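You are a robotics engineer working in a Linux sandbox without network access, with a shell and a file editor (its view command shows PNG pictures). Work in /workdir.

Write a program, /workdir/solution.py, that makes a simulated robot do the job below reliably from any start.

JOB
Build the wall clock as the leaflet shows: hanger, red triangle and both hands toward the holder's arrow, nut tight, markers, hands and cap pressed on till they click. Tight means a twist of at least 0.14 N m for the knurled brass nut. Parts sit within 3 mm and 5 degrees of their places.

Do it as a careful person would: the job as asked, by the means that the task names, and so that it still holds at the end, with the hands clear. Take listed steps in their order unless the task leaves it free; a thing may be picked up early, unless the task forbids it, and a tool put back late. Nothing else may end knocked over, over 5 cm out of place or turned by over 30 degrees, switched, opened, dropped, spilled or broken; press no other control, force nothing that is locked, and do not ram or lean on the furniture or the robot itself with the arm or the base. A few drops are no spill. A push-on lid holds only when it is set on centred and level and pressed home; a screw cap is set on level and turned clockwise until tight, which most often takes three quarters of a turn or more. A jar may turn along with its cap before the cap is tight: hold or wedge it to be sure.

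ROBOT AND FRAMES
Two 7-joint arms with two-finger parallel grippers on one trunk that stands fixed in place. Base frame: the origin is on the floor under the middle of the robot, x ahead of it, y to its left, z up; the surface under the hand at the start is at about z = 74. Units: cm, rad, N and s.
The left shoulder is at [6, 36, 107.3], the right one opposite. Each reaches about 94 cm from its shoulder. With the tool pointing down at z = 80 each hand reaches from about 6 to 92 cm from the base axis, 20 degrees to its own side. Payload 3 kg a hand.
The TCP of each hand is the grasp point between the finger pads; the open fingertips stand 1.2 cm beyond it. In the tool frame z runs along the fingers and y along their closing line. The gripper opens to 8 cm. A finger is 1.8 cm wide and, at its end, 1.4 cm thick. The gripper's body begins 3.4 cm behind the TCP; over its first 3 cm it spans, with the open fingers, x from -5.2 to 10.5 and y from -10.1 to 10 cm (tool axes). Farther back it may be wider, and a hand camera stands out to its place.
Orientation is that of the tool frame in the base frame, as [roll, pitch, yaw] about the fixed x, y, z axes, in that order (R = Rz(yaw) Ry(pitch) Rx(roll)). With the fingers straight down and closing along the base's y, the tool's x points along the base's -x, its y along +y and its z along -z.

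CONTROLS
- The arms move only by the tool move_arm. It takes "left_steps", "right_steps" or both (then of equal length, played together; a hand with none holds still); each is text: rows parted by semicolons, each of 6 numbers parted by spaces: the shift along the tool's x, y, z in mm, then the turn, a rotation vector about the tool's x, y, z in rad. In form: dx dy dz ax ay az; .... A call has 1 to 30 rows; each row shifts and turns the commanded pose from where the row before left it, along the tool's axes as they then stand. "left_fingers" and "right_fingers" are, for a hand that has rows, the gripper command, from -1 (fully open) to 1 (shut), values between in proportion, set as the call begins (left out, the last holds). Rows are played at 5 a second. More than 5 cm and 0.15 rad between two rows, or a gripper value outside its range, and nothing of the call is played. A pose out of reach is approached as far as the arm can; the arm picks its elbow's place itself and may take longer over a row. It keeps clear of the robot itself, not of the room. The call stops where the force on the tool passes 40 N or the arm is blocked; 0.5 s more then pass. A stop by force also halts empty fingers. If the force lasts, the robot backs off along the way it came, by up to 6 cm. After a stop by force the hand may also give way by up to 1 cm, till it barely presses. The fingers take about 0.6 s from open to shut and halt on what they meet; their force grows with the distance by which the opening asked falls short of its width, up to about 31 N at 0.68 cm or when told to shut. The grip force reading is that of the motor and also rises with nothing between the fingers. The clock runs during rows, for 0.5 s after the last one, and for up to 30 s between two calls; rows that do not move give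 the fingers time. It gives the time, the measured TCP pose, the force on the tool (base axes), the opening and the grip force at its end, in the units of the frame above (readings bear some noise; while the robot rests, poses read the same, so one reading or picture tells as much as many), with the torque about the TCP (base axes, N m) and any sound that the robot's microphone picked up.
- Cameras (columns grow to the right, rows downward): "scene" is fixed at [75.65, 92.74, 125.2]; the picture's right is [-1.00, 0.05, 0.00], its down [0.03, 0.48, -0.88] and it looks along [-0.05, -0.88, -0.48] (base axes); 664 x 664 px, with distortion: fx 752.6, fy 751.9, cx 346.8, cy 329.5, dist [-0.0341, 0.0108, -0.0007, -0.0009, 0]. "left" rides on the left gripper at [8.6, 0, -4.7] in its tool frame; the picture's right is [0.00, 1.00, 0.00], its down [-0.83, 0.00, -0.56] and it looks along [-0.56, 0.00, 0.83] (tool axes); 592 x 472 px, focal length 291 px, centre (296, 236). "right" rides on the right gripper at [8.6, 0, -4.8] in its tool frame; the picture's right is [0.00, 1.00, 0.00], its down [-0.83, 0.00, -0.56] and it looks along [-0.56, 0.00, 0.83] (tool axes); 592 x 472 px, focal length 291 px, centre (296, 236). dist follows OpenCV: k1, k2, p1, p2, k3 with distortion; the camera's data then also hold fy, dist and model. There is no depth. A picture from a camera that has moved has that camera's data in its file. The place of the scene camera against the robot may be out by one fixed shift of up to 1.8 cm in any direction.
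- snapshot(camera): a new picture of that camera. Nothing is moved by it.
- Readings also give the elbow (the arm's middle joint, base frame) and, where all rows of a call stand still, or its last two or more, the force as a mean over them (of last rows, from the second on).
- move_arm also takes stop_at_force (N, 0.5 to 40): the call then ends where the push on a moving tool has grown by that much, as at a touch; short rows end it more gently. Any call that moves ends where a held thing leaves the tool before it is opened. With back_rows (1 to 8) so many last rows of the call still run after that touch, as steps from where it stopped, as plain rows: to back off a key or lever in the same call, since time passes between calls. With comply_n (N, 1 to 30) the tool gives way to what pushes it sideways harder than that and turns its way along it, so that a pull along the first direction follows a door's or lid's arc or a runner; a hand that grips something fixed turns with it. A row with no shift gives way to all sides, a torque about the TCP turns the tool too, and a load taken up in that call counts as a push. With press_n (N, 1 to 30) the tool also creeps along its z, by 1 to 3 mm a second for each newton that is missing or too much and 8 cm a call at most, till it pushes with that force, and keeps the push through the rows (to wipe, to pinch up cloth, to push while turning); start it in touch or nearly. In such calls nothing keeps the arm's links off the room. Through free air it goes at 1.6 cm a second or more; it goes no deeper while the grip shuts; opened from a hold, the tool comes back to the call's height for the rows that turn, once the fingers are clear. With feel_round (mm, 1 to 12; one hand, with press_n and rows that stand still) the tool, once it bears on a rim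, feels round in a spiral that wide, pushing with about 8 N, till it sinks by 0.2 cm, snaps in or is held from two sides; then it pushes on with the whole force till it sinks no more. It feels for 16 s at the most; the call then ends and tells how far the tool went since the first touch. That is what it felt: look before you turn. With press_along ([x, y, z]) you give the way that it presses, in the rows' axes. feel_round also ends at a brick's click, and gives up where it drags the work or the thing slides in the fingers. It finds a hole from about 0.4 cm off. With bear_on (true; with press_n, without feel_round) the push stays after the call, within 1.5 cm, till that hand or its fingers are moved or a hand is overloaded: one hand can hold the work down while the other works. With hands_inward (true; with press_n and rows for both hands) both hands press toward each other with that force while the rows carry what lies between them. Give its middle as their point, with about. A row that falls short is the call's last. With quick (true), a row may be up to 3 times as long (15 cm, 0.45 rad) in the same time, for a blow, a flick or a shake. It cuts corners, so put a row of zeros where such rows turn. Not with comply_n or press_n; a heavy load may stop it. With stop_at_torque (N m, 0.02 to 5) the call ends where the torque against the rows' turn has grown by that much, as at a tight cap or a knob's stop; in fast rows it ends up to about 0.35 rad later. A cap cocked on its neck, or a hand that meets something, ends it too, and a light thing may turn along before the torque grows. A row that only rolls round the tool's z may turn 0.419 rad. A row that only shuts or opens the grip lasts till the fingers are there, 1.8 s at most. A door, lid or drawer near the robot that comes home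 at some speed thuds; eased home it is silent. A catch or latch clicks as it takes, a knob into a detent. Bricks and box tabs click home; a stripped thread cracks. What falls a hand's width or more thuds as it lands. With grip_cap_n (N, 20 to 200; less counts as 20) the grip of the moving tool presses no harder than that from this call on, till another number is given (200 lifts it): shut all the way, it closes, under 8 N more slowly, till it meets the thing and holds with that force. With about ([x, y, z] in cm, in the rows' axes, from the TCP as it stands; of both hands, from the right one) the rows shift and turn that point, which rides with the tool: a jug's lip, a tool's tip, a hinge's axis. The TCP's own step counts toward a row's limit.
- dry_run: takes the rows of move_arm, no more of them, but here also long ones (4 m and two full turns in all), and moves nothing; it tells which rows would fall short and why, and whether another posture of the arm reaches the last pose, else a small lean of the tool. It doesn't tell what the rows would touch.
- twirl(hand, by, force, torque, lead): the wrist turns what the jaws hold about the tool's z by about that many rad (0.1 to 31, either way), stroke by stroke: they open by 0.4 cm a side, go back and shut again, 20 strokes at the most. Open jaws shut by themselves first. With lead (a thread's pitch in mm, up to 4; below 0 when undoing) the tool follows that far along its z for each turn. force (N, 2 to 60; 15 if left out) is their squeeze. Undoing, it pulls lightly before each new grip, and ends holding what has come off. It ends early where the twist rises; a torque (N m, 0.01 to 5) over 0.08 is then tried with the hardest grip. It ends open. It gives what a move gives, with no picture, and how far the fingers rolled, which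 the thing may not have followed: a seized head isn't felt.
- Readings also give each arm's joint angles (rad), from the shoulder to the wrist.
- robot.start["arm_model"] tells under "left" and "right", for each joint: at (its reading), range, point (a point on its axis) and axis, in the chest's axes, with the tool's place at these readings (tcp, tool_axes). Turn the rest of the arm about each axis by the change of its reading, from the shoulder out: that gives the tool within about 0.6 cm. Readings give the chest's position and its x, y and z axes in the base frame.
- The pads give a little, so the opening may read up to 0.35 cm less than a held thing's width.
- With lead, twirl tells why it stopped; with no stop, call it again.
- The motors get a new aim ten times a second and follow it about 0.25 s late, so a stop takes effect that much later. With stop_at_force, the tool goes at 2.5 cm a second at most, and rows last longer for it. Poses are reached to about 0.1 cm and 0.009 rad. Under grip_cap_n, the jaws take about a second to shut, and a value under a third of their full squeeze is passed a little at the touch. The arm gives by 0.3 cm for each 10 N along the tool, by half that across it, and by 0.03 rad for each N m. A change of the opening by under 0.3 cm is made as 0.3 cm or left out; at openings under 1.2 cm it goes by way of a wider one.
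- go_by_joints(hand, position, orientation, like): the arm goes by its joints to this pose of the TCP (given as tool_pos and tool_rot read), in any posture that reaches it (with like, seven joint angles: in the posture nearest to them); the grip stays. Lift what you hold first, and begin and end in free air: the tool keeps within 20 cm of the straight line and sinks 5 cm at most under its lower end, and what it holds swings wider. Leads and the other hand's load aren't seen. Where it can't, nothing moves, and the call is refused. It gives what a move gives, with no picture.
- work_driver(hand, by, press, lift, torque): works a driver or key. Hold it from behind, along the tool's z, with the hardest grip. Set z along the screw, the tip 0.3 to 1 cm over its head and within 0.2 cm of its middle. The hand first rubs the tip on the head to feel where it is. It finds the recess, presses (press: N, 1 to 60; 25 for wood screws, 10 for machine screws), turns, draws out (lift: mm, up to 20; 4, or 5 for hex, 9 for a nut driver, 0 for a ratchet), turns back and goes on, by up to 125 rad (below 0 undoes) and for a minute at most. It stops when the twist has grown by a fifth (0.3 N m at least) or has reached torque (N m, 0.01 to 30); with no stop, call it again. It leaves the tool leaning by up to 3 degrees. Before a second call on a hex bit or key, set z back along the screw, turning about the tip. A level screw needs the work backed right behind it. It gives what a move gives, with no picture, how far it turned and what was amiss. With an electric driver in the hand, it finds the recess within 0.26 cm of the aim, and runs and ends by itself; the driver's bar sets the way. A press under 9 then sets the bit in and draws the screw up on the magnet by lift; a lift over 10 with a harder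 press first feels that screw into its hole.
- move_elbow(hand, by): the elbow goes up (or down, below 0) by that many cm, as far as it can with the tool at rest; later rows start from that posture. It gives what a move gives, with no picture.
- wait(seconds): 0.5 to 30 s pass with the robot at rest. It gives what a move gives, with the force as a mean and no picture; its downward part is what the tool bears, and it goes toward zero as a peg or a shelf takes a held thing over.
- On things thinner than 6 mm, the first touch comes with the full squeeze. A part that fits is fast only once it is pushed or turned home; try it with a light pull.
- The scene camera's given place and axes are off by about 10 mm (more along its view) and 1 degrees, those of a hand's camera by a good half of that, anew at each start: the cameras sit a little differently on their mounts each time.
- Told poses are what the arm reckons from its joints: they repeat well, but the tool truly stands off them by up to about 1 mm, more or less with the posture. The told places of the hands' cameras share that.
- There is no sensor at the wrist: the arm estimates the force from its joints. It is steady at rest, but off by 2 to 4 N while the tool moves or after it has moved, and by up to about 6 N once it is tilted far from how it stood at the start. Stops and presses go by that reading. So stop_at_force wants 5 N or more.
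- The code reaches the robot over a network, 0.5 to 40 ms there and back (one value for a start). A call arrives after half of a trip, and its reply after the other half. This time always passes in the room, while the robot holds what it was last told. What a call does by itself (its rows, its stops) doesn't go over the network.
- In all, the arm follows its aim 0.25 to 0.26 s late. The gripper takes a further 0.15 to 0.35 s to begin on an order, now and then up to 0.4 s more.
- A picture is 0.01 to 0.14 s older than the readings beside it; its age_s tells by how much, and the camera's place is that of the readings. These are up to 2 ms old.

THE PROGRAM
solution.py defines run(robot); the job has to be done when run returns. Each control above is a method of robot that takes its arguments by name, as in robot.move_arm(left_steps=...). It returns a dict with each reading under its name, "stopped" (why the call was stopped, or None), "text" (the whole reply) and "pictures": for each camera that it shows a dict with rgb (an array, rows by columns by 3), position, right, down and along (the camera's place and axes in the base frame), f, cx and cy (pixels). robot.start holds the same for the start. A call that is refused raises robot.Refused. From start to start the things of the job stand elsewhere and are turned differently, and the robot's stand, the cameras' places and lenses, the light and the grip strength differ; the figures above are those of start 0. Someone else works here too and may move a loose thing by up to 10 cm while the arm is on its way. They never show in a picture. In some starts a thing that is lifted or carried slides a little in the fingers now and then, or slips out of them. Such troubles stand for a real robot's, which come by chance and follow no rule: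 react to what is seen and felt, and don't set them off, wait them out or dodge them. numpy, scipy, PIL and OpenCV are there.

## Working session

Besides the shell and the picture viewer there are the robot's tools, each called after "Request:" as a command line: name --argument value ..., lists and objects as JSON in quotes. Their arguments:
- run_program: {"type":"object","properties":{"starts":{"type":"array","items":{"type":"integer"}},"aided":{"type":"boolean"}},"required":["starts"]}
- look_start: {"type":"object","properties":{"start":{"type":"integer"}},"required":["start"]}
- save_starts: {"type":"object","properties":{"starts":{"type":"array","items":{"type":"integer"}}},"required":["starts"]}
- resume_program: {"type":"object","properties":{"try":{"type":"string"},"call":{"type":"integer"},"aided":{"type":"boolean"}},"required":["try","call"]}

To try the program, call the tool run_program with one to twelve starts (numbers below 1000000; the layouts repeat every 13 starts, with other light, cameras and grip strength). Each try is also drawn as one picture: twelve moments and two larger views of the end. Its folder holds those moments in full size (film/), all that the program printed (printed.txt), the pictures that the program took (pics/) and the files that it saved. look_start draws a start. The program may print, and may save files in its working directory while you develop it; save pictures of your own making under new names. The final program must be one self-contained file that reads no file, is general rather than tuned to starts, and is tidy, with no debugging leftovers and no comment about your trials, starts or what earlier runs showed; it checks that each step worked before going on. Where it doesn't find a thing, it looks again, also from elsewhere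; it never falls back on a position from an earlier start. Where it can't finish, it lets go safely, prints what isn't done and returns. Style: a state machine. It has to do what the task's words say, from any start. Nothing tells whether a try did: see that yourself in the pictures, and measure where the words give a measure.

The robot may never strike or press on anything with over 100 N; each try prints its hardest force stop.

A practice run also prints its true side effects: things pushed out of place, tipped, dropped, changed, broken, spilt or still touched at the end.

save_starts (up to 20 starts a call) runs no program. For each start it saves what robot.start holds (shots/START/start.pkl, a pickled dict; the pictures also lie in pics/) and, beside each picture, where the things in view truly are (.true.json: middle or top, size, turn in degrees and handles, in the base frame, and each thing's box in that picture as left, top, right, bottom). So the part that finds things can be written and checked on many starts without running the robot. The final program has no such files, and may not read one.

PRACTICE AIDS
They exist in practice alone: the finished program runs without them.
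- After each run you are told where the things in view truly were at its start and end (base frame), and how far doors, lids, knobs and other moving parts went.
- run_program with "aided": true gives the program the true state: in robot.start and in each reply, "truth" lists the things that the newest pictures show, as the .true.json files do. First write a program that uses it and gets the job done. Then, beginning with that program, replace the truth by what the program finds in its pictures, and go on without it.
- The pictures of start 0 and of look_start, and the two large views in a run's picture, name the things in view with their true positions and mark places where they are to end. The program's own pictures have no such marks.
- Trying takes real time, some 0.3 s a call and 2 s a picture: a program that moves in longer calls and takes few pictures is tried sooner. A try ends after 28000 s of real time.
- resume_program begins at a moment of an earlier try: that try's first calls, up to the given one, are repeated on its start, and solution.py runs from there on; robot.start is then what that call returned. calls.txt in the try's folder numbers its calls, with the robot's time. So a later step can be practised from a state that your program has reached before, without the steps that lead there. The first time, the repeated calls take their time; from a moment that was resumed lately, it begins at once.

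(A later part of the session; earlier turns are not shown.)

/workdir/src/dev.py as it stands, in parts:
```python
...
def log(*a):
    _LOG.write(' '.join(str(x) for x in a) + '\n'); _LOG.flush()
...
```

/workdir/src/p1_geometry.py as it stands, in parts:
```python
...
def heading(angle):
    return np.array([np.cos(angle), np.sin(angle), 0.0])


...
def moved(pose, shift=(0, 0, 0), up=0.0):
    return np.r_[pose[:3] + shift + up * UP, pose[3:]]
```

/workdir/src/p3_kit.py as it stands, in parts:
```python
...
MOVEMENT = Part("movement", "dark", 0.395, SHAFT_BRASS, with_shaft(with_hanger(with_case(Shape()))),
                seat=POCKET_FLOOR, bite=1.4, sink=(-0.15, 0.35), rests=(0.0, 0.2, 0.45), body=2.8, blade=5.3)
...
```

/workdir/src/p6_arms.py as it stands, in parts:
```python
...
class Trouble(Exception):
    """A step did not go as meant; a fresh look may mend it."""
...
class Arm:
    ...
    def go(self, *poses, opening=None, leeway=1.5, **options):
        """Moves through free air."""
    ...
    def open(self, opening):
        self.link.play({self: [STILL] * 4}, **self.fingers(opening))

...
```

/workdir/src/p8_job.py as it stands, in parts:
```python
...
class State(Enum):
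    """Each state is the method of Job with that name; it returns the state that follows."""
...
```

```bash
cd /workdir && ls && cat mk.py && wc -l src/* && ls tmp | head -80
```

```text
final_050.py
final_072.py
final_080.py
mk.py
pics
runs
shots
solution.py
src
src_bak_043
src_bak_072
src_bak_080
src_old
start0
tmp
import sys,glob,base64,re
# mk.py [final] [stop=..] [resume=43.22:1279:stopword,...] [extra=file]
A=dict(a.split('=') if '=' in a else (a,1) for a in sys.argv[1:])
s=''.join(open(f).read() for f in sorted(glob.glob('/workdir/src/p*.py')))
if 'final' not in A:
    r={}
    for case in A['resume'].split(',') if 'resume' in A else []:
        run,call,stop=(case.split(':')+[''])[:3]; a=run.split('.')
        d=glob.glob('/workdir/runs/%03d_start%s'%(int(a[0]),a[1]))[0]
        t=float(re.search(r'call %d t ([\d.]+)'%int(call),open(d+'/log.txt').read())[1])
        r[t]=(stop or A.get('stop'),base64.b64encode(open(d+'/state%04d.pkl'%int(call),'rb').read()))
    s+='\nSTOP=%r\nRESUMES=%r\n'%(A.get('stop'),r)+open('/workdir/src/dev.py').read()
    if 'extra' in A: s+=open(A['extra']).read()
compile(s,'solution','exec'); open('/workdir/solution.py','w').write(s); print(len(s.split('\n')),'lines')
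   134 src/dev.py
    93 src/p1_geometry.py
    94 src/p2_shapes.py
   161 src/p3_kit.py
   297 src/p4_vision.py
   190 src/p5_find.py
   430 src/p6_arms.py
   389 src/p7_plan.py
   697 src/p8_job.py
  2485 total
a.png
a1.py
a2.py
a3.py
b.png
b1.py
b2.py
b3.py
b4.py
b5.py
b6.py
b7.py
b8.py
b9.py
base0.py
base1.py
c1.py
c2.py
c3.py
c4.py
c5.py
cal0.pkl
cal0.py
cal1.pkl
cal1.py
col.py
cv.py
deaf.py
drop.py
e.py
e1.py
e2.py
e3.py
e4.py
e5.py
ed.py
ends.py
ep.py
g1.py
g2.py
geo.py
h.py
hp.py
k1.py
last.sh
lg.sh
m0.png
m1.png
m1.py
m2.py
m3.py
m4.py
m5.py
m6.py
m7.py
mc.py
mm.py
mont.py
movcases.pkl
n1.py
nosearch.py
nut.py
o1.txt
pecks.py
pp.py
reg.py
sd.pkl
slide.py
slide2.py
sp.py
st.sh
sv.py
t1.py
t10.py
t11.py
t2.py
t3.py
t4.py
t5.py
t6.py
```

```bash
cd /workdir && cat src/p8_job.py | sed -n 1,360p
```

```text
# -------------------------------------------------------------------------- the state machine

# Views of the holder for calibration: azimuth from the arm's own, distance, lean, roll, aside.
CALIBRATION_VIEWS = {
    "left": [(-0.3, 22, 0.35, 0.3, 0), (0, 24, 0.8, 0, -0.2), (0, 20, 0.4, 0, 0), (0, 28, 0.1, 0, 0),
             (0.8, 22, 0.3, 0, 0), (1.6, 22, 0.5, 0, 0), (1.6, 25, 0.1, -0.2, 0), (2.4, 24, 0, 0.2, 0),
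             (3.14, 22, -0.2, 0, 0), (3.14, 28, 0, 0, 0)],
    "right": [(0.3, 22, 0.45, -0.3, 0), (0, 24, 0.8, 0, -0.2), (0, 20, 0.4, 0, 0), (0, 28, 0.4, 0, 0),
              (-0.8, 22, 0.4, 0.2, 0), (-1.6, 25, 0.1, 0.3, 0), (-2.4, 26, -0.2, 0.2, 0),
              (-3.14, 25, -0.35, 0, 0), (-3.14, 28, -0.2, 0, 0)]}
OVERVIEWS = {"left": [(64, 34), (70, 46), (70, 22)], "right": [(66, -10), (68, -24), (62, 2)]}
RASTER = [np.array([x, y, 0.0]) for y in (4, -18, 26, -40, 48) for x in (62, 82)]
# Offsets toward the hand's camera and across; a slide along its line of sight is hard to see.
PECKS = [(0, 0), (0, 0), (0.13, 0), (-0.13, 0), (0.26, 0), (-0.26, 0), (0, 0.1), (0, -0.1), (0.39, 0), (-0.39, 0)]
POCKET_PECKS = [(0, 0), (0, 0), *circle(0.09, count=4)[:, :2], *circle(0.17, count=6)[:, :2]]
NUT_STROKE, FREE_THREAD = 4.3, 28.0
NUT_FLATS = 1.99                          # the opening reads less where the pads lie flat on the nut
PATIENCE = 24                             # troubles that one step may have


class State(Enum):
    """Each state is the method of Job with that name; it returns the state that follows."""
    CALIBRATE = "calibrate"
    SURVEY = "survey"
    FIND_PART = "find_part"
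    PICK_PART = "pick_part"
    CARRY_PART = "carry_part"
    FIT_PART = "fit_part"
    CHECK_PART = "check_part"
    CHECK_MOVEMENT = "check_movement"
    LAY_DOWN = "lay_down"
    DRAG_PART = "drag_part"
    TIP_PART = "tip_part"
    PRESS_MARKERS = "press_markers"
    LIFT_DIAL = "lift_dial"
    SEAT_DIAL = "seat_dial"
    PUT_BACK_DIAL = "put_back_dial"
    CHECK_DIAL = "check_dial"
    TURN_DIAL = "turn_dial"
    RUN_DOWN_NUT = "run_down_nut"
    TIGHTEN_NUT = "tighten_nut"
    INSPECT = "inspect"
    RECOVER = "recover"
    NEXT_STEP = "next_step"
    DONE = "done"


@dataclass
class Step:
    """A step of the leaflet, the state that takes it up, and what is known while it lasts."""
    name: str
    state: State
    part: Part = None
    troubles: int = 0
    hints: tuple = ()                     # where its part was last seen, the latest first
    spots: tuple = ()                     # where its part was gone for in vain
    tried: tuple = ()                     # the hand's poses so far, in grasping and in setting on
    askew: np.ndarray = None              # the part's pose where it sits badly on its seat
    misfits: int = 0                      # how often it did so since it last lay on the table
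    shoves: int = 0                       # how often it was tipped over
    holes: list = None                    # that the part may go to
    hole: int = None                      # that it is going to
    azimuth: float = 0.0                  # of the hand that sets it on
    clicked: bool = False

    def attempts(self, pose):
        return sum(gap(spot, pose) < 1.2 for spot in self.spots)


def put(part, **known):
    return [Step(part.name, State.FIND_PART, part, **known) for _ in part.holes]


def put_nut(**known):
    return [*put(NUT, **known), Step("running the nut down", State.RUN_DOWN_NUT),
            Step("aligning the dial", State.CHECK_DIAL)]


def leaflet():
    return [Step("finding the holder", State.CALIBRATE), Step("finding the parts", State.SURVEY),
            *put(MOVEMENT), *put(SPACER), Step("dial", State.LIFT_DIAL),
            *put(WASHER), *put_nut(), Step("tightening the nut", State.TIGHTEN_NUT),
            *put(GOLD), Step("pressing the gold markers", State.PRESS_MARKERS),
            *put(WHITE), Step("pressing the white markers", State.PRESS_MARKERS),
            *put(HOUR), *put(MINUTE), *put(CAP), Step("last inspection", State.INSPECT)]


class Job:
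    def __init__(self, robot):
        self.link = Link(robot)
        self.arms = self.left, self.right = Arm(self.link, "left"), Arm(self.link, "right")
        self.left.other, self.right.other = self.right, self.left
        self.bench = Bench()
        self.steps = leaflet()
        self.stale = True                 # the stock has to be looked at anew
        self.grasp = self.shove = None    # the latest that were planned
        self.hold = None                  # of the part in a hand
        self.cradle = self.first_cradle = None        # while the dial is carried, and as it was lifted
        self.unpressed = []               # (marker, hole) of those that have not clicked yet
        self.nut_turned = 0.0
        self.faults = []                  # what can't be mended

    @property
    def step(self):
        return self.steps[0]

    def run(self, state=State.CALIBRATE):
        troubles = (Trouble, self.link.robot.Refused, ValueError, cv2.error)      # the last two from a useless picture
        while state is not State.DONE:
            try:
                state = getattr(self, state.value)()
            except troubles as trouble:
                print(f"{self.step.name}: {trouble}")
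                self.step.troubles += 1
                state = State.RECOVER if self.step.troubles <= PATIENCE + 3 else State.DONE
        for arm in self.arms:
            with suppress(*troubles):
                arm.withdraw()
                arm.park()
        undone = self.faults + [step.name for step in self.steps]
        print("not done: " + ", ".join(undone) if undone else "the clock is built")

    def next_step(self):
        self.steps.pop(0)
        return self.step.state if self.steps else State.DONE

    def again(self):
        return self.step.state if self.step.troubles <= PATIENCE else State.DONE

    def recover(self):
        """Gets the hands safe after trouble, and decides where to go on."""
        step, hold = self.step, self.hold
        self.stale = True
        if self.cradle is not None:
            return State.SEAT_DIAL if step.troubles % 3 and step.troubles <= PATIENCE else State.PUT_BACK_DIAL
        if hold is not None and hold.firm:
            if self.holds_fast():
                return self.let_go(True)
            hold.arm.rise(1.5)
            return State.CARRY_PART if step.troubles % 3 and step.troubles <= PATIENCE else State.LAY_DOWN
        if hold is not None:
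            step.hints, self.hold = (hold.pose, *step.hints[:1]), None
            if step.holes and step.troubles <= PATIENCE and gap(hold.pose, self.bench.seat(step.part, step.hole)) < 1.5:
                hold.arm.rise(4)
                return State.CHECK_MOVEMENT if step.part is MOVEMENT else State.CHECK_PART
        for arm in self.arms:
            with suppress(Trouble):
                arm.withdraw()
        return self.again()

    # ------------------------------------------------------------------------------- looking

    def overviews(self, arm):
        """Views from high above the table, each from another place."""
        for x, y in OVERVIEWS[arm.side]:
            arm.alone().travel(arm.viewpoint((x, y, 0), 44, 0), opening=8)
            yield arm.look()

    def search(self, arm, finder, top):
        """Looks for a thing with a top of that height till finder(view, near, radius) sees it."""
        sightings = (finder(view, view.middle(top), 30) for view in self.overviews(arm))
        return next((pose for pose in sightings if pose is not None), None)

    def views_of(self, arm, place, distance, slant=None):
        """A view of a place from above, and one at a slant, along an azimuth or against it."""
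        room, outward = self.bench.room(), arm.outward(place)
        turn = 0.9 * arm.sign + (0 if slant is None else wrap(slant - outward - 0.9 * arm.sign, np.pi))
        for azimuth, lean in ((outward, 0.6), (outward + turn, 0.0)):
            pose = arm.viewpoint(place, distance, azimuth, lean)
            pose = pose if arm.reaches(pose) else arm.viewpoint(place, distance, azimuth + np.pi * arm.sign, lean)
            arm.alone().travel(moved(pose, up=max(0, room.headroom(hand_balls(pose, 8), 2))), opening=8, leeway=7)
            yield arm.look()

    def calibrate(self):
        """Finds the holder with each arm, and from it how the arm's camera sits."""
        for arm in self.arms:
            holder = self.search(arm, find_holder, HOLDER_TOP)
            if holder is None:
                raise Trouble("the holder is not in sight")
            mount, holder[2], views = np.r_[0, 0, holder[2] - HOLDER_TOP, 0, 0, 0], HOLDER_TOP, []
            for k, (azimuth, distance, *slant) in enumerate(CALIBRATION_VIEWS[arm.side]):
                arm.travel(arm.viewpoint(holder, distance, arm.outward(holder) + azimuth, *slant),
                           opening=(8, 5.5, 3, 1.5)[k % 4], rest=4)
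                views.append(arm.look())
            mount, holder, support = calibrate(views, holder, mount + arm.mount)
            if support < 0.7:
                raise Trouble(f"the {arm.side} camera could not be calibrated")
            if arm is self.left:
                self.bench.holder = level((*holder[:2], HOLDER_TOP), holder[5])
            arm.mount, arm.shift = mount, arm.shift + (self.bench.holder - holder)[:3]
        return State.NEXT_STEP

    def survey(self):
        for tray in (BOARD, BLOCK):
            if tray not in self.bench.trays:
                self.survey_trays(tray)
        return State.NEXT_STEP

    def survey_dial(self):
        dial, bench = self.search(self.left, find_dial, DIAL_STAND), self.bench
        if dial is None:
            raise Trouble("the dial is not in sight on its stand")
        bench.stand = dial if bench.dial is None else moved(bench.stand, (dial - bench.dial)[:3])
        bench.dial = dial

    def survey_movement(self):
        """Finds the movement from above and looks at it closely; anew, if it is gone by then."""
        self.survey_dial()
        self.bench.stock[MOVEMENT] = stock = []
        for _ in range(2):
            place = None if stock else self.search(self.left, find_movement, 0)
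            pose = None if place is None else self.examine(self.left, MOVEMENT, place)
            stock += [] if pose is None else [pose]

    def survey_trays(self, wanted):
        for view in self.overviews(self.right):
            if wanted in [tray for tray in (BOARD, BLOCK) if self.bench.take_stock(view, tray)]:
                return
        raise Trouble(f"the {wanted.name} is not in sight")

    def sightings(self, part, spots, looks):
        """The poses of what looks like a loose part round some spots."""
        for spot in (np.r_[spot[:2], 0] for spot in spots):
            arm = min(self.arms, key=lambda arm: gap(arm.shoulder, spot))
            for view in islice(self.views_of(arm, spot - 3 * heading(arm.outward(spot)), 26), looks):
                poses = (self.examine(arm, part, place) for place in self.bench.suspects(view, part, spot)[:3])
                yield from (pose for pose in poses if pose is not None)

    def search_stray(self, part):
        """Looks where a part was last seen, then all over.  What could not be had before comes last."""
        step, doubtful = self.step, []
        trays = [pose for tray, pose in self.bench.trays.items() if tray is part.tray]
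        for spots, looks, trust in ((step.hints[:1], 2, 0), (step.hints[1:], 1, 5), (trays + RASTER, 1, np.inf)):
            for pose in self.sightings(part, spots, looks):
                if step.attempts(pose) < 2:
                    return pose
                doubtful.append(pose)
            if doubtful and min(map(step.attempts, doubtful)) < trust:
                return min(doubtful, key=step.attempts)
        step.troubles += 5
        raise Trouble(f"the {part.name} is nowhere in sight")

    def examine(self, arm, part, place):
        """The pose of a loose part near a place, if a close look shows one."""
        across = bearing(thing_axes(place)[:, 0]) + np.pi / 2 if part.pointer else None
        views = list(self.views_of(arm, place, 14 + 1.5 * part.extent, across))
        room, best, merit = self.bench.room(), None, 0.0
        for pose, score in self.bench.strays(views, part, place, 1.5, fine=True)[:4]:
            pose = face_hanger(views, pose) if part is MOVEMENT else pose
            if pose is not None and score > 0.25:
                pose, support = measure(views, part, pose)
                score, hover = scan(views, part, [pose], 0)[1], room.hover(part, pose)
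                worth = support + score + 0.5 * points_so(views, part, pose) - np.clip(2 * abs(hover) - 0.5, 0, 0.6)
                slim = np.sin(tilt_of(pose)) * (part is WASHER)       # edge on, it fits any straight edge
                if support > 0.6 + 0.2 * slim and score > 0.3 and worth > merit:
                    best, merit = moved(pose, up=-hover * (abs(hover) < 0.35)), worth + 0.08
        return best

    # ---------------------------------------------------------------- the parts that are pinched

    def seats(self):
        return {hole: self.bench.seat(self.step.part, hole) for hole in self.step.holes}

    def find_part(self):
        step, part, bench = self.step, self.step.part, self.bench
        pose, step.askew = step.askew, None
        step.holes = [hole for hole in part.holes if hole not in bench.filled]
        if pose is None and (self.stale or part not in bench.stock):
            if part is MOVEMENT:
                self.survey_movement()
            else:
                self.survey_trays(part.tray)
            self.stale = False
        stuck = False
        if pose is None and len(bench.stock[part]) >= len(step.holes):
            pose, step.holes = bench.stock[part][0], step.holes[:1]
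        elif pose is None:
            pose = self.search_stray(part)
            stuck = step.attempts(pose) % 4 == 3
            if part is NUT and step.hints and thing_axes(pose)[:, 2] @ thing_axes(step.hints[0])[:, 2] < 0:
                pose = turned_over(part, pose)        # it looks alike both ways up
        step.hole, step.clicked = step.holes[0], False
        step.hints, step.spots = (pose, *step.hints[:1]), (*step.spots, pose)
        arms, room = self.arms if part is MOVEMENT else self.arms[::-1], bench.room(without=pose)
        self.shove = None if stuck or step.shoves > 2 else choose_shove(room, arms, part, pose)
        if self.shove is not None:
            return State.TIP_PART
        self.grasp = None if stuck else choose_grasp(room, arms, part, pose, self.seats(), step.tried)
        if self.grasp is None:
            return State.DRAG_PART
        step.tried += (self.grasp.hand,)
        return State.PICK_PART

    def drag_part(self):
        """Draws a part into the open under a fingertip."""
        step, pose = self.step, self.step.hints[0]
        arm, hand, shift = choose_drag(self.bench.room(without=pose), self.arms, step.part, pose)
        arm.travel(moved(hand, up=1.5), opening=0, grip_cap_n=SOFT_GRIP)
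        arm.graze(hand[2], 0.5)
        arm.nudge(0.12)
        return self.stroke(arm, shift)

    def tip_part(self):
        """Tips a clock hand that stands on edge onto its underside."""
        arm, hand, shift = self.shove
        self.step.shoves += 1
        arm.travel(moved(hand, up=1.5), opening=0, grip_cap_n=SOFT_GRIP)
        arm.approach(hand)
        return self.stroke(arm, shift)

    def stroke(self, arm, shift):
        """Ends a drag or a shove, after which the part has to be found anew."""
        step, pose = self.step, self.step.hints[0]
        self.link.follow({arm: [moved(arm.pose, shift)]}, step=0.25, stop_at_force=15)
        arm.rise(4)
        arm.open(2)
        step.hints, step.troubles, self.stale = (moved(pose, shift), pose), step.troubles + 1, True
        return self.again()

    def pick_part(self):
        step, part, grasp, arm = self.step, self.step.part, self.grasp, self.grasp.hold.arm
        arm.alone().travel(moved(grasp.hand, grasp.way, up=3), opening=grasp.opening)
        views, spread = [arm.look()], (0.2, 0.2, 0.03, 0, 0, 0.1 * bool(part.blade))
        pose, support = fit(views, part.shape, grasp.pose, spread)
        if support < 0.7:
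            pose, score = scan(views, part, [grasp.pose], 1.0)
            if score < 0.2 or gap(pose, grasp.pose) > 0.7:
                raise Trouble(f"the {part.name} is no longer where it was")
        arm.go(moved(grasp.hand, grasp.way + (pose - grasp.pose)[:3]), step=1.5, rest=2)
        views.append(arm.look())
        pose, support = fit(views, part.shape, pose, spread)
        if support < 0.5:
            raise Trouble(f"the {part.name} is no longer where it was")
        hand = moved(grasp.hand, (pose - grasp.pose)[:3])
        arm.approach(moved(hand, up=0.4 * grasp.grazing))
        if grasp.grazing and arm.graze(hand[2], 0.4 * part.flat) and not part.flat:
            arm.nudge(-0.1)
        self.hold = Hold(arm, part, grasp.hold.width, arm.pose, pose)
        self.hold.shut()
        self.bench.stock[part] = [other for other in self.bench.stock[part] if other is not grasp.pose]
        self.hold.check()
        if self.holds_fast():
            return self.let_go(True)
        arm.go(moved(arm.pose, grasp.way), step=1)
        self.hold.check()
        step.spots = tuple(spot for spot in step.spots if gap(spot, pose) > 1.2)
        return State.CARRY_PART if step.misfits < 2 else State.LAY_DOWN

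    def aim(self, height, aside=(0, 0)):
        """The hand's pose that holds the part at a height above its seat."""
        seat = self.bench.seat(self.step.part, self.step.hole)
        if self.step.part.body:                   # it may have caught by its corners
            seat[5] += (0, -0.015, 0.015)[self.step.troubles % 3]
        hand = self.hold.hand_for(moved(seat, up=height), self.step.azimuth)
        return moved(hand, rotation(0, 0, hand[3]) @ (*aside, 0))

    def take_aim(self, height, aside=(0, 0)):
        """Measures the held part and its seat in one picture, and lines them up."""
        hold, lean = self.hold, self.hold.lean
        view = hold.arm.look()
```

```bash
cd /workdir && cat src/p8_job.py | sed -n 360,700p; cat tmp/drop.py; cat src/dev.py
```

```text
        view = hold.arm.look()
        hold.look(view)
        self.bench.sight(view)
        if abs(hold.lean - lean) > 0.2:
            raise Trouble(f"the {hold.part.name} has turned in the fingers")
        hold.arm.go(self.aim(height, aside), step=0.8, rest=2)

    def above_seat(self):
        self.hold.check()
        return self.hold.pose[2] - self.bench.seat(self.step.part, self.step.hole)[2]

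    def carry_part(self):
        step, hold, room = self.step, self.hold, self.bench.room()
        ways = sorted(islice(placements(room, hold, self.seats()), 24), key=lambda way: repeats(way[1], step.tried))
        for hole, hand in ways[:6]:
            if hold.arm.could_go(moved(hand, up=4), hand):
                step.hole, step.azimuth, step.tried = hole, hand[3], (*step.tried, hand)
                hold.arm.go(*low_route(room, hold, self.aim(step.part.entry + 2)), step=2.5, rest=2)
                for height in (0.5, 0.25):
                    self.take_aim(step.part.entry + height)
                return State.FIT_PART
        return State.LAY_DOWN

    def fit_part(self):
        """Lowers the part.  Where it catches, one with a bore feels round; another is tried beside the spot."""
        step, part, hold, arm = self.step, self.step.part, self.hold, self.hold.arm
        idle, self.link.sounds = arm.load, ""
        goal, enough = part.sink
        bored = not (part.pin or part.body)
        for k, aside in enumerate(PECKS[:4] if bored else POCKET_PECKS if part.body else PECKS):
            if k and bored:
                arm.feel(0.25, 8)
            elif k:
                hold.sag(np.clip(self.above_seat() - part.entry, 0, 0.5))
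                arm.rise(0.4)
                self.take_aim(self.above_seat() - 0.1, aside)
            if self.above_seat() >= enough:
                arm.sink(self.above_seat() - goal)
            if self.above_seat() < max(enough, goal + 0.2):
                break
        else:
            raise Trouble(f"the {part.name} does not go on")
        if part.clicks and not arm.press(idle, 26, self.steer) and not self.steer():
            arm.ease(idle)
            raise Trouble(f"the {part.name} has turned in the fingers")
        arm.ease(idle)
        return self.let_go(self.link.clicked() or self.holds_fast())

    def holds_fast(self):
        """Tries a part on its seat with a light pull, as a click may go unheard.  Home, it takes the dial along."""
        hold, arm, bench = self.hold, self.hold.arm, self.bench
        if not hold.part.clicks or np.linalg.norm((hold.pose - bench.seat(hold.part))[:3]) > 0.6:
            return False
        hand, dial = arm.pose[2], bench.dial_height(arm.look())
        arm.tug(0.3)
        hand, dial = arm.pose[2] - hand, bench.dial_height(arm.look()) - dial
        arm.sink(hand + 0.1)
        return dial > hand / 2

    def let_go(self, fast):
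        hold = self.hold
        hold.release()
        self.hold, self.step.clicked = None, fast or self.link.clicked()
        hold.arm.rise(hold.part.entry + 2.5)
        return State.CHECK_MOVEMENT if hold.part is MOVEMENT else State.CHECK_PART

    def steer(self):
        """Keeps a held clock hand on the arrow, and returns whether it is.  Once it has clicked, it is too late."""
        hold, astray = self.hold, 0.0
        for tries_left in (2, 1, 0) if hold.part.pointer else ():
            hold.look(hold.arm.look())
            astray = wrap(hold.pose[5] - self.bench.seat(hold.part)[5])
            if not (tries_left and 0.015 < abs(astray) < 0.1):
                break
            hold.arm.nudge(0, -astray)
        return abs(astray) < 0.035

    def check_part(self):
        step, part, bench, arm = self.step, self.step.part, self.bench, self.grasp.hold.arm
        view, least = arm.look(), 0.55 if part.pin else 0.45      # a printed ring looks much like a marker
        bench.sight(view)
        pose = find_on_seat([view], part, bench.seat(part, step.hole), least)
        if pose is None:
            views = list(self.views_of(arm, bench.seat(part, step.hole), 17))
            bench.sight(views[0])
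            pose = find_on_seat(views, part, bench.seat(part, step.hole), least, anyhow=True)
        seat = bench.seat(part, step.hole)
        if pose is None:
            step.hints = (seat, *step.hints[:1])
            raise Trouble(f"the {part.name} is not on its seat")
        if not step.clicked and (part.clicks or pose[2] - seat[2] > part.resting + 0.45 or tilt_of(pose) > 0.2):
            step.askew, step.misfits = pose, step.misfits + 1
            raise Trouble(f"the {part.name} is not down on its seat")
        if part.blade and abs(wrap(pose[5] - bench.holder[5])) > np.radians(5):
            self.faults.append(f"the {part.name} toward the arrow: it has clicked on askew")
        if bench.dial_on:
            bench.fitted.append((part, step.hole))
        if part.pin and not step.clicked:
            self.unpressed.append((part, step.hole))
        return State.NEXT_STEP

    def check_movement(self):
        seat = self.bench.seat(MOVEMENT)
        views = list(self.views_of(self.grasp.hold.arm, seat, 21))
        pose, support = fit(views, IN_POCKET, seat, (0.3, 0.3, 0.3, 0.05, 0.05, 0.1), ROUGH)
        if support < 0.5 or gap(pose, seat) > 0.3 or pose[2] > seat[2] + 0.3 or tilt_of(pose) > 0.06:
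            self.step.hints = (seat, *self.step.hints[:1])
            raise Trouble("the movement is not down in its pocket")
        self.bench.movement = level((*pose[:2], POCKET_FLOOR), pose[5])
        return State.NEXT_STEP

    def lay_down(self):
        """Lays the held part on the table, to take it anew."""
        hold, room = self.hold, self.bench.room()
        hand = resting_place(room, hold, self.step.troubles)
        hold.arm.go(*low_route(room, hold, moved(hand, up=1.5)), step=2.5, rest=2)
        hold.arm.sink(1.55)
        self.step.hints = (hold.pose, *self.step.hints[:1])
        hold.release()
        self.hold = None
        hold.arm.rise(4)
        self.step.troubles, self.step.misfits = self.step.troubles + 1, 0
        return self.again()

    def press_markers(self):
        """Presses the markers home with a fingertip, each till it clicks."""
        arm, bench = self.left.alone(), self.bench
        arm.travel(arm.viewpoint(bench.dial, 20, arm.outward(bench.dial), 0.35), opening=0, grip_cap_n=FULL_GRIP)
        if not bench.sight(arm.look()):
            raise Trouble("the dial is not on its seat")
        while self.unpressed:
            part, hole = self.unpressed[0]
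            seat = bench.seat(part, hole)
            touch = hand_pose(seat[:3] + (part.height + tip_depth(0)) * UP, arm.outward(seat))
            arm.travel(moved(touch, up=1.2), above=9.3)
            idle, self.link.sounds = arm.load, ""
            arm.sink(1.9, 8)
            if abs(arm.pose[2] - touch[2]) > 0.45:
                bench.fitted.remove(self.unpressed.pop(0))
                self.step.troubles += 1
                self.steps.insert(0, Step(part.name, State.FIND_PART, part, hints=(seat,)))
                raise Trouble("it is not down in its hole")
            clicked = arm.press(idle, 28)
            arm.rise(1.5)
            if not clicked and self.step.troubles % 3 < 2:    # silent under three such pushes, it was home before
                raise Trouble("a marker did not click")
            self.step.troubles += not clicked
            self.unpressed.pop(0)
        return State.NEXT_STEP

    # ------------------------------------------------------------------------------ the dial

    def reach_under_rim(self, arm, cradle, slack, up=0.0):
        """Lowers a hand beside the dial; its fingertips would tip the dial if they came down on it."""
        dial = self.bench.dial
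        arm.travel(moved(cradle.pose(arm, slack, up), up=5), above=9.5, opening=cradle.OPENINGS[arm.side])
        seen = sight_dial(arm, dial)
        if gap(seen, dial) > 1.2:
            raise Trouble("the dial is no longer where it was")
        hand = cradle.pose(arm, slack + max(0, arm.sign * (seen - dial)[:3] @ heading(cradle.line)), up)
        arm.go(moved(hand, up=5))
        arm.approach(hand, 0.5)

    def lift_dial(self):
        left, right, bench = self.left, self.right, self.bench
        if bench.dial_on:
            return State.CHECK_DIAL
        self.survey_dial()
        left.go(left.viewpoint(moved(bench.dial, (-3, 0, 0)), 24, np.pi / 2))
        bench.dial = sight_dial(left, bench.dial)
        push, cradle = dial_grasp(self.arms, bench.dial, bench.dial_turn())
        self.reach_under_rim(right.alone(), cradle, max(0, 2.2 - np.linalg.norm(push)), -0.3)
        if push.any():
            toward = push / np.linalg.norm(push)
            start = left.wound(hand_pose(bench.dial[:3] - 11.5 * toward, bearing(toward)))
            left.travel(moved(start, up=4), above=9.5, opening=4)
            left.approach(start, 0.5)
            left.go(moved(start, push + 1.33 * toward), step=0.25)
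            left.go(moved(start, push), step=1)
            bench.dial = moved(bench.dial, push)
        self.reach_under_rim(left, cradle, 2, -0.3)
        dial = cradle.look(bench.dial)
        cradle.middle, bench.dial = dial[:3], level(dial, dial[5])
        self.cradle, self.first_cradle = cradle, copy(cradle)
        cradle.move(cradle.poses(up=-0.3), step=0.4)
        return State.SEAT_DIAL

    def shift_dial(self, shift, line, lean=Cradle.LEAN, **options):
        bench, cradle = self.bench, self.cradle
        bench.dial = level(bench.dial[:3] + shift, bench.dial[5] + line - cradle.line)
        cradle.sweep(cradle.middle + shift, line, lean, **options)

    def raise_dial(self):
        cradle = self.cradle
        self.shift_dial((DIAL_STAND + 3 - cradle.middle[2]) * UP, cradle.line, cradle.lean, step=0.5)

    def seated_line(self):
        """The cradle's line at the holder that turns the triangle as near to the arrow as may be."""
        return np.clip(self.cradle.line + self.bench.dial_turn(), *SEATED_LINES)

    def seat_dial(self):
        """Threads the dial onto the shaft, looking at it before each of the shaft's steps."""
        bench, cradle = self.bench, self.cradle
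        self.raise_dial()
        if cradle.look(bench.dial)[2] < bench.dial[2] - 1:
            raise Trouble("the dial did not come up")
        self.shift_dial(np.r_[(bench.movement - bench.dial)[:2], 0], self.seated_line())
        for underside in (SHAFT_TIP + 0.8, SHAFT_TIP + 0.3, SHAFT_SLEEVE + 0.3, SHAFT_BRASS + 0.3, SHAFT_BRASS - 0.8):
            bench.dial = seen = cradle.look(bench.dial)
            cradle.seesaw += 0.6 * DIAL_RADIUS * thing_axes(seen)[:, 2] @ heading(cradle.line)
            shift = bench.movement[:3] + underside * UP - on(seen, -DIAL_THICK * UP)
            self.shift_dial(shift, self.seated_line(), step=0.3, stop_at_force=14)
        if cradle.look(bench.dial)[2] > bench.dial[2] + 0.4:
            raise Trouble("the dial has caught on the shaft")
        bench.dial[2], bench.dial_on, self.cradle = DIAL_SEAT, True, None
        cradle.set_down(DIAL_SEAT)
        cradle.leave()
        return State.CHECK_DIAL

    def put_back_dial(self):
        cradle, first = self.cradle, self.first_cradle
        self.raise_dial()
        self.shift_dial(np.r_[(first.middle - cradle.middle)[:2], 0], first.line, first.lean)
        self.bench.dial[2], self.cradle = DIAL_STAND, None
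        cradle.set_down(DIAL_STAND)
        cradle.leave()
        return self.again()

    def check_dial(self):
        arm, bench = self.left.alone(), self.bench
        arm.travel(arm.viewpoint(bench.dial, 20, arm.pose[3], 0.2))
        dial, support = fit([arm.look()], dial_shape(), bench.dial, (0.5, 0.5, 0.5, 0.05, 0.05, 0.2), (12,) + ROUGH)
        if support < 0.45 or dial[2] > DIAL_SEAT + 0.3 or gap(dial, bench.movement) > 0.4:
            raise Trouble("the dial is not down on the shaft")
        bench.dial = level((*dial[:2], DIAL_SEAT), dial[5])
        return State.NEXT_STEP if abs(bench.dial_turn()) < 0.025 else State.TURN_DIAL

    def turn_dial(self):
        """Turns the dial on the shaft, stroke by stroke, till its triangle points at the arrow."""
        bench, cradle = self.bench, Cradle(self.arms, self.bench.dial, SEATED_LINES.mean(), touch=Cradle.RAMP)
        for arm in self.arms:
            self.reach_under_rim(arm, cradle, 1.5)
        for _ in range(22):
            bench.dial[5] = cradle.look(bench.dial)[5]
            turn = np.clip(bench.dial_turn(), -np.ptp(SEATED_LINES), np.ptp(SEATED_LINES))
            if abs(turn) < 0.014:
                cradle.leave()
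                return State.CHECK_DIAL
            cradle.line = SEATED_LINES.mean() - turn / 2
            cradle.move(cradle.poses(1.2, 0.1), step=1)
            cradle.settle((0.1, 0), (0.1, 0.5))
            cradle.line += turn
            bench.dial[5] += turn
            cradle.settle((0.1, 0.5))
            cradle.set_down(DIAL_SEAT)
        raise Trouble("the dial does not turn")

    # -------------------------------------------------------------------------------- the nut

    def reach_for_nut(self):
        """Brings the left hand over the nut; returns its pose round it, wound fully back."""
        arm, bench = self.left.alone(), self.bench
        azimuth = arm.outward(bench.dial) + 4.8
        arm.travel(hand_pose(bench.dial[:3] + 6.5 * UP, azimuth), opening=3.2)
        if not bench.sight(arm.look()):
            raise Trouble("the dial is not on its seat")
        return hand_pose(bench.dial[:3] + (0.4 + tip_depth(0)) * UP, azimuth)

    def take_nut(self, hand, force):
        arm = self.left
        arm.twist(arm.pose[3] - hand[3], 0.41)
        arm.approach(hand, 0.6)
        arm.grip(force)
        if not 1.7 < arm.opening < 2.4:
            raise Trouble("the nut is not between the fingers")

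    def run_down_nut(self):
        """Spins the nut down the thread till about a turn is left."""
        arm, hand = self.left, self.reach_for_nut()
        while self.nut_turned < FREE_THREAD:
            self.take_nut(hand, SOFT_GRIP)
            arm.twist(NUT_STROKE, 0.3)
            arm.open(3.2)
            self.nut_turned += NUT_STROKE
        arm.rise(5)
        return State.NEXT_STEP

    def tighten_nut(self):
        """Turns the nut on till it has twice resisted hard enough to pry the jaws apart."""
        arm, hand, pried = self.left, self.reach_for_nut(), 0
        for _ in range(8):
            if pried < 2:
                self.take_nut(hand, WRENCH_GRIP)
                pried += self.wrench(arm)
                arm.open(3.2)
        arm.rise(5)
        if not pried and self.step.troubles < PATIENCE:
            self.bench.fitted.remove((NUT, None))
            self.step.troubles, self.nut_turned = self.step.troubles + 6, 0.0
            self.steps[:0] = put_nut(askew=turned_over(NUT, self.bench.seat(NUT)))
            raise Trouble("it spins without taking the thread, so it is turned over")
        if pried < 2 or not self.bench.sight(arm.look()):
            raise Trouble("the nut does not come tight")
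        if abs(wrap(self.bench.dial[5] - self.bench.holder[5] + POCKET_PLAY)) > 0.047:
            self.take_nut(hand - [0, 0, 0, 2.5, 0, 0], FULL_GRIP)
            arm.twist(-2.5, 0.2)
            self.steps.insert(0, Step("aligning the dial", State.CHECK_DIAL))
            self.steps[1].troubles += 3
            raise Trouble("it has turned along with the nut")
        return State.NEXT_STEP

    def wrench(self, arm):
        """One stroke.  To pry the jaws off the nut's flats takes more than 0.14 N m, even with a weak grip."""
        least = arm.opening
        for _ in range(int(NUT_STROKE / 0.14)):
            arm.twist(0.14, 0.14)
            least = min(least, arm.opening)
            if least < NUT_FLATS and arm.opening > least + 0.05:
                return True
        return False

    def inspect(self):
        """Looks over the finished clock."""
        bench = self.bench
        views = list(self.views_of(self.arms[self.step.troubles % 2], bench.dial, 22))
        if not bench.sight(views[0]) or abs(wrap(bench.dial[5] - bench.holder[5])) > np.radians(5):
            raise Trouble("the dial does not point at the arrow")
        for part, hole in bench.fitted:
            if (part.pin or part is CAP) and find_on_seat(views, part, bench.seat(part, hole)) is None:
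                raise Trouble(f"a {part.name} is not in its place")
        minute, support = fit(views, MINUTE.shape, bench.seat(MINUTE), (0.05, 0.05, 0.15, 0.02, 0.02, 0.1))
        if support < 0.35 or abs(wrap(minute[5] - bench.holder[5])) > np.radians(5):
            raise Trouble("the minute hand does not point at the arrow")
        return State.NEXT_STEP


def run(robot):
    Job(robot).run()
_DROPS = {'movement': 1, 'red spacer': 1, 'washer': 1, 'nut': 1, 'gold marker': 2, 'white marker': 3, 'hour hand': 1, 'minute hand': 1, 'cap': 1}
def HOOK(job, name):
    step = job.step
    if name == 'carry_part' and not getattr(step, 'dropped', 0):
        step.dropped = 1
        done = job.__dict__.setdefault('drops', {})
        if done.get(step.name, 0) >= _DROPS[step.name]: return None
        done[step.name] = done.get(step.name, 0) + 1
        rng = np.random.default_rng(int(abs(job.link.reply['t'] * 100)))
        hold, room = job.hold, job.bench.room()
        for hole, hand in islice(placements(room, hold, job.seats()), 1):
            step.hole, step.azimuth = hole, hand[3]
            way = low_route(room, hold, job.aim(step.part.entry + 2))
            k = rng.integers(2, len(way))
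            hold.arm.go(*way[:k], step=2.5, rest=0)
            log('PRINT INJECT', step.name, k, len(way), _deg(hold.pose))
            hold.arm.open(hold.width + 1.0)
            raise Trouble('injected drop')
    if name == 'recover' and step.troubles > PATIENCE and step.part in (GOLD, WHITE, HOUR, MINUTE):
        log('PRINT SKIPPED', step.name)
        for arm in job.arms: arm.withdraw()
        job.hold = None
        return State.DONE


# ============================================================ development harness
import pickle, base64, traceback, sys
np.set_printoptions(precision=2, suppress=True, linewidth=200)
_LOG = open('log.txt', 'w')
_N = {'calls': 0, 'pics': 0, 'truth': None}
_print = print
_SEEN = {}
VERBOSE = False
def HOOK(job, name): return None
def log(*a):
    _LOG.write(' '.join(str(x) for x in a) + '\n'); _LOG.flush()
def print(*a):
    log('PRINT', *a); _print(*[str(x)[:150] for x in a])
def _deg(p): return np.r_[p[:3], np.degrees(p[3:])]
class _Robot:
    def __init__(s, r): s.r = r; s.start = r.start; s.Refused = r.Refused; s.last = r.start
    def move_arm(s, **k):
        r = s.r.move_arm(**k); _N['calls'] += 1; s.last = r
        o = {a: (np.round(b, 2) if not isinstance(b, str) else b) for a, b in k.items() if not a.endswith('steps') and a != 'press_along'}
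        for h in ('left', 'right'):
            if h + '_steps' in k:
                log('   #%d' % _N['calls'], h[0], k[h + '_steps'].count(';') + 1, np.array(r[h + '_tool_pos']) - 74 * UP, 'F', np.array(r[h + '_wrist_force']), 'tz', r[h + '_wrist_torque'][2], 'op', r[h + '_opening'], r[h + '_grasp_force'],
                    *['%s=%s' % (a.replace('_fingers', ''), b) for a, b in o.items()], *(['STOP ' + r['stopped'][:130]] if r['stopped'] else []), *(['HEARD ' + str(r['heard'])] if r.get('heard') else []),
                    *[str(v) for a, v in r.items() if 'first touch' in a], *(['Q', np.round(r[h + '_joint angles'], 1)] if abs(r[h + '_joint angles'][2]) > 1 or 'short' in r['text'] else []), *['SHORT ' + l[:110] for l in r['text'].split('\n') if 'short' in l][:1])
        return r
    def snapshot(s, **k):
        r = s.r.snapshot(**k); _N['calls'] += 1; _N['truth'] = r.get('truth'); return r
    def __getattr__(s, n):
        def f(**k):
            _N['calls'] += 1
            try: r = getattr(s.r, n)(**k)
            except s.Refused as e: log('   REFUSED', n, str(e)[:200]); raise
            log('   #%d' % _N['calls'], n, r['text'][:170] if n == 'dry_run' else (r['stopped'], k['hand'], np.round(r[k['hand'] + '_joint angles'], 1))); return r
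        return f
_follow = Link.follow
def follow(self, paths, *a, **k):
    r = _follow(self, paths, *a, **k)
    if len(paths) == 1 and k.get('step', 9) < 0.9:
        for arm, ps in paths.items(): log('      err', _deg(arm.pose - ps[-1]))
    return r
Link.follow = follow
_look = Arm.look
def look(self):
    v = _look(self); _N['pics'] += 1; v.n = _N['pics']
    d = dict(v.__dict__); d['rgb'] = np.round(v.rgb * v.white).astype(np.uint8); d['truth'] = _N['truth']; d.pop('free')
    ok, d['rgb'] = cv2.imencode('.png', d['rgb'][..., ::-1])
    pickle.dump(d, open('v%03d.pkl' % v.n, 'wb'))
    log('   LOOK v%03d' % v.n, self.side, _deg(v.hand))
    for t in _N['truth'] or []:
        L = _SEEN.setdefault(t['name'], [])
        if not any(np.linalg.norm(np.subtract(c, t['centre'])) < 0.6 for c in L):
            if v.n > 23 or L and 'marker' not in t['name']: log('   MOVED', t['name'], t['centre'], t['yaw'], t['tilt'])
            L.append(t['centre'])
    return v
Arm.look = look
_fit = fit
_FITS = []
def fit(views, shape, pose, spread, *a, **k):
    p, s = _fit(views, shape, pose, spread, *a, **k)
    who = sys._getframe(1).f_code.co_name
    _FITS.append(([v.n for v in views], who, shape.__dict__, p))
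    t = ''
    if _N['truth']:
        T = min(_N['truth'], key=lambda t: gap(t['centre'], p))
        if gap(T['centre'], p) < 1.5: t = 'T %s %s %s %s' % (T['name'].split()[-1], T['centre'], T['yaw'], T['tilt'])
    if who != 'measure':
        log('   FIT', who, [v.n for v in views], _deg(p), 'd', _deg(p - pose), '%.2f' % s, t)
    return p, s
def _T(p):
    if not _N['truth']: return ''
    T = min(_N['truth'], key=lambda t: gap(t['centre'], p))
    return 'T %s %s %s %s' % (T['name'].split()[-1], T['centre'], T['yaw'], T['tilt']) if gap(T['centre'], p) < 2.5 else ''
_measure = measure
def measure(views, part, pose):
    p, s = _measure(views, part, pose); log('   MEAS', [v.n for v in views], _deg(p), 'd', _deg(p - pose), '%.2f' % s, _T(p)); return p, s
_scan = scan
def scan(views, part, poses, radius):
    p, s = _scan(views, part, poses, radius); who = sys._getframe(1).f_code.co_name
    if who != 'find_stock' and (radius < 3 or s > 0.15): log('   SCAN', who, [v.n for v in views], _deg(p), '%.2f' % s, _T(p))
    return p, s
_choose = choose_grasp
def choose_grasp(room, arms, part, pose, seats, tried):
    import time; t = time.process_time()
    g = _choose(room, arms, part, pose, seats, tried)
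    if g is None: log('   GRASP none'); return g
    log('   GRASP', g.hold.arm.side, _deg(g.hand), 'lean after %.2f' % g.hold.lean, 'w', g.hold.width, g.opening, g.way, 'cpu %.1f' % (time.process_time() - t)); return g
_cal = calibrate
def calibrate(*a):
    m, h, s = _cal(*a); log('   CAL', _deg(m), _deg(h), '%.2f' % s); return m, h, s
def _wrap(name):
    f = getattr(Job, name)
    def g(self):
        log('STATE', name, self.step.name, 'call', _N['calls'], 't', self.link.reply['t'])
        r, rep = self.link.robot, self.link.reply
        self.link.robot = None; self.link.reply = {k: v for k, v in rep.items() if k not in ('pictures', 'truth', 'arm_model')}
        import io
        class P(pickle.Pickler):
            def persistent_id(s, o):
                if isinstance(o, (Part, Tray)): return ('part', o.name)
                if isinstance(o, State): return ('state', o.name)
                if isinstance(o, type) and o.__name__ in ('Job', 'Arm', 'Link', 'Hold', 'Step', 'Bench', 'Cradle', 'Grasp'): return ('cls', o.__name__)
        b = io.BytesIO()
        try:
            P(b).dump((name, dict(_N, truth=None), self)); open('state%04d.pkl' % _N['calls'], 'wb').write(b.getvalue())
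        except Exception as e: log('nopickle', e)
        self.link.robot, self.link.reply = r, rep
        if _N['calls'] > 2400: log('PRINT LIMIT'); return State.DONE
        if STOP and STOP in name + ' ' + self.step.name: return State.DONE
        try: return HOOK(self, name) or f(self)
        except (ValueError, cv2.error): log('PRINT Error', traceback.format_exc()); raise
    setattr(Job, name, g)
for _s in State:
    if _s.value not in ('done', 'next_step'): _wrap(_s.value)
def run(robot):
    import io
    r = _Robot(robot)
    try:
        if RESUMES and robot.start['t'] > 1:
            global STOP
            STOP, RESUME = RESUMES[min(RESUMES, key=lambda t: abs(t - robot.start['t']))]
            class U(pickle.Unpickler):
                def persistent_load(s, i):
                    if i[0] == 'part': return [p for p in globals().values() if isinstance(p, (Part, Tray)) and p.name == i[1]][0]
                    return State[i[1]] if i[0] == 'state' else globals()[i[1]]
            name, n, job = U(io.BytesIO(base64.b64decode(RESUME))).load()
            _N.update(n); fresh = Job(r)
            for k, v in fresh.__dict__.items(): job.__dict__.setdefault(k, v)
            job.link.robot = r; job.run(State(name))
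        else: Job(r).run()
    except Exception:
        log(traceback.format_exc()); _print(traceback.format_exc()[-600:])
    pickle.dump(_FITS, open('fits.pkl', 'wb'))
```

```bash
cd /workdir && cat > tmp/mlay.py <<'EOF'

def HOOK(job, name):
    step = job.step
    if step.part is MOVEMENT and name == 'carry_part' and not getattr(step, 'laid', 0):
        step.laid = 1
        log('PRINT INJECT lay down')
        return State.LAY_DOWN
    if step.part is MOVEMENT and name == 'fit_part' and not getattr(step, 'dropped', 0):
        step.dropped = 1
        rng = np.random.default_rng(int(abs(job.link.reply['t'] * 100)))
        hold = job.hold
        a = rng.uniform(0, 6.28); r = rng.uniform(0.4, 1.5)
        hold.arm.go(moved(hold.arm.pose, r * heading(a), up=0.3), step=1, rest=1)
        log('PRINT INJECT drop', np.round(r * heading(a), 2))
        hold.arm.open(hold.width + 1.0)
        raise Trouble('injected drop')
EOF
python mk.py stop=spacer extra=tmp/mlay.py
```

```text
2505 lines
```

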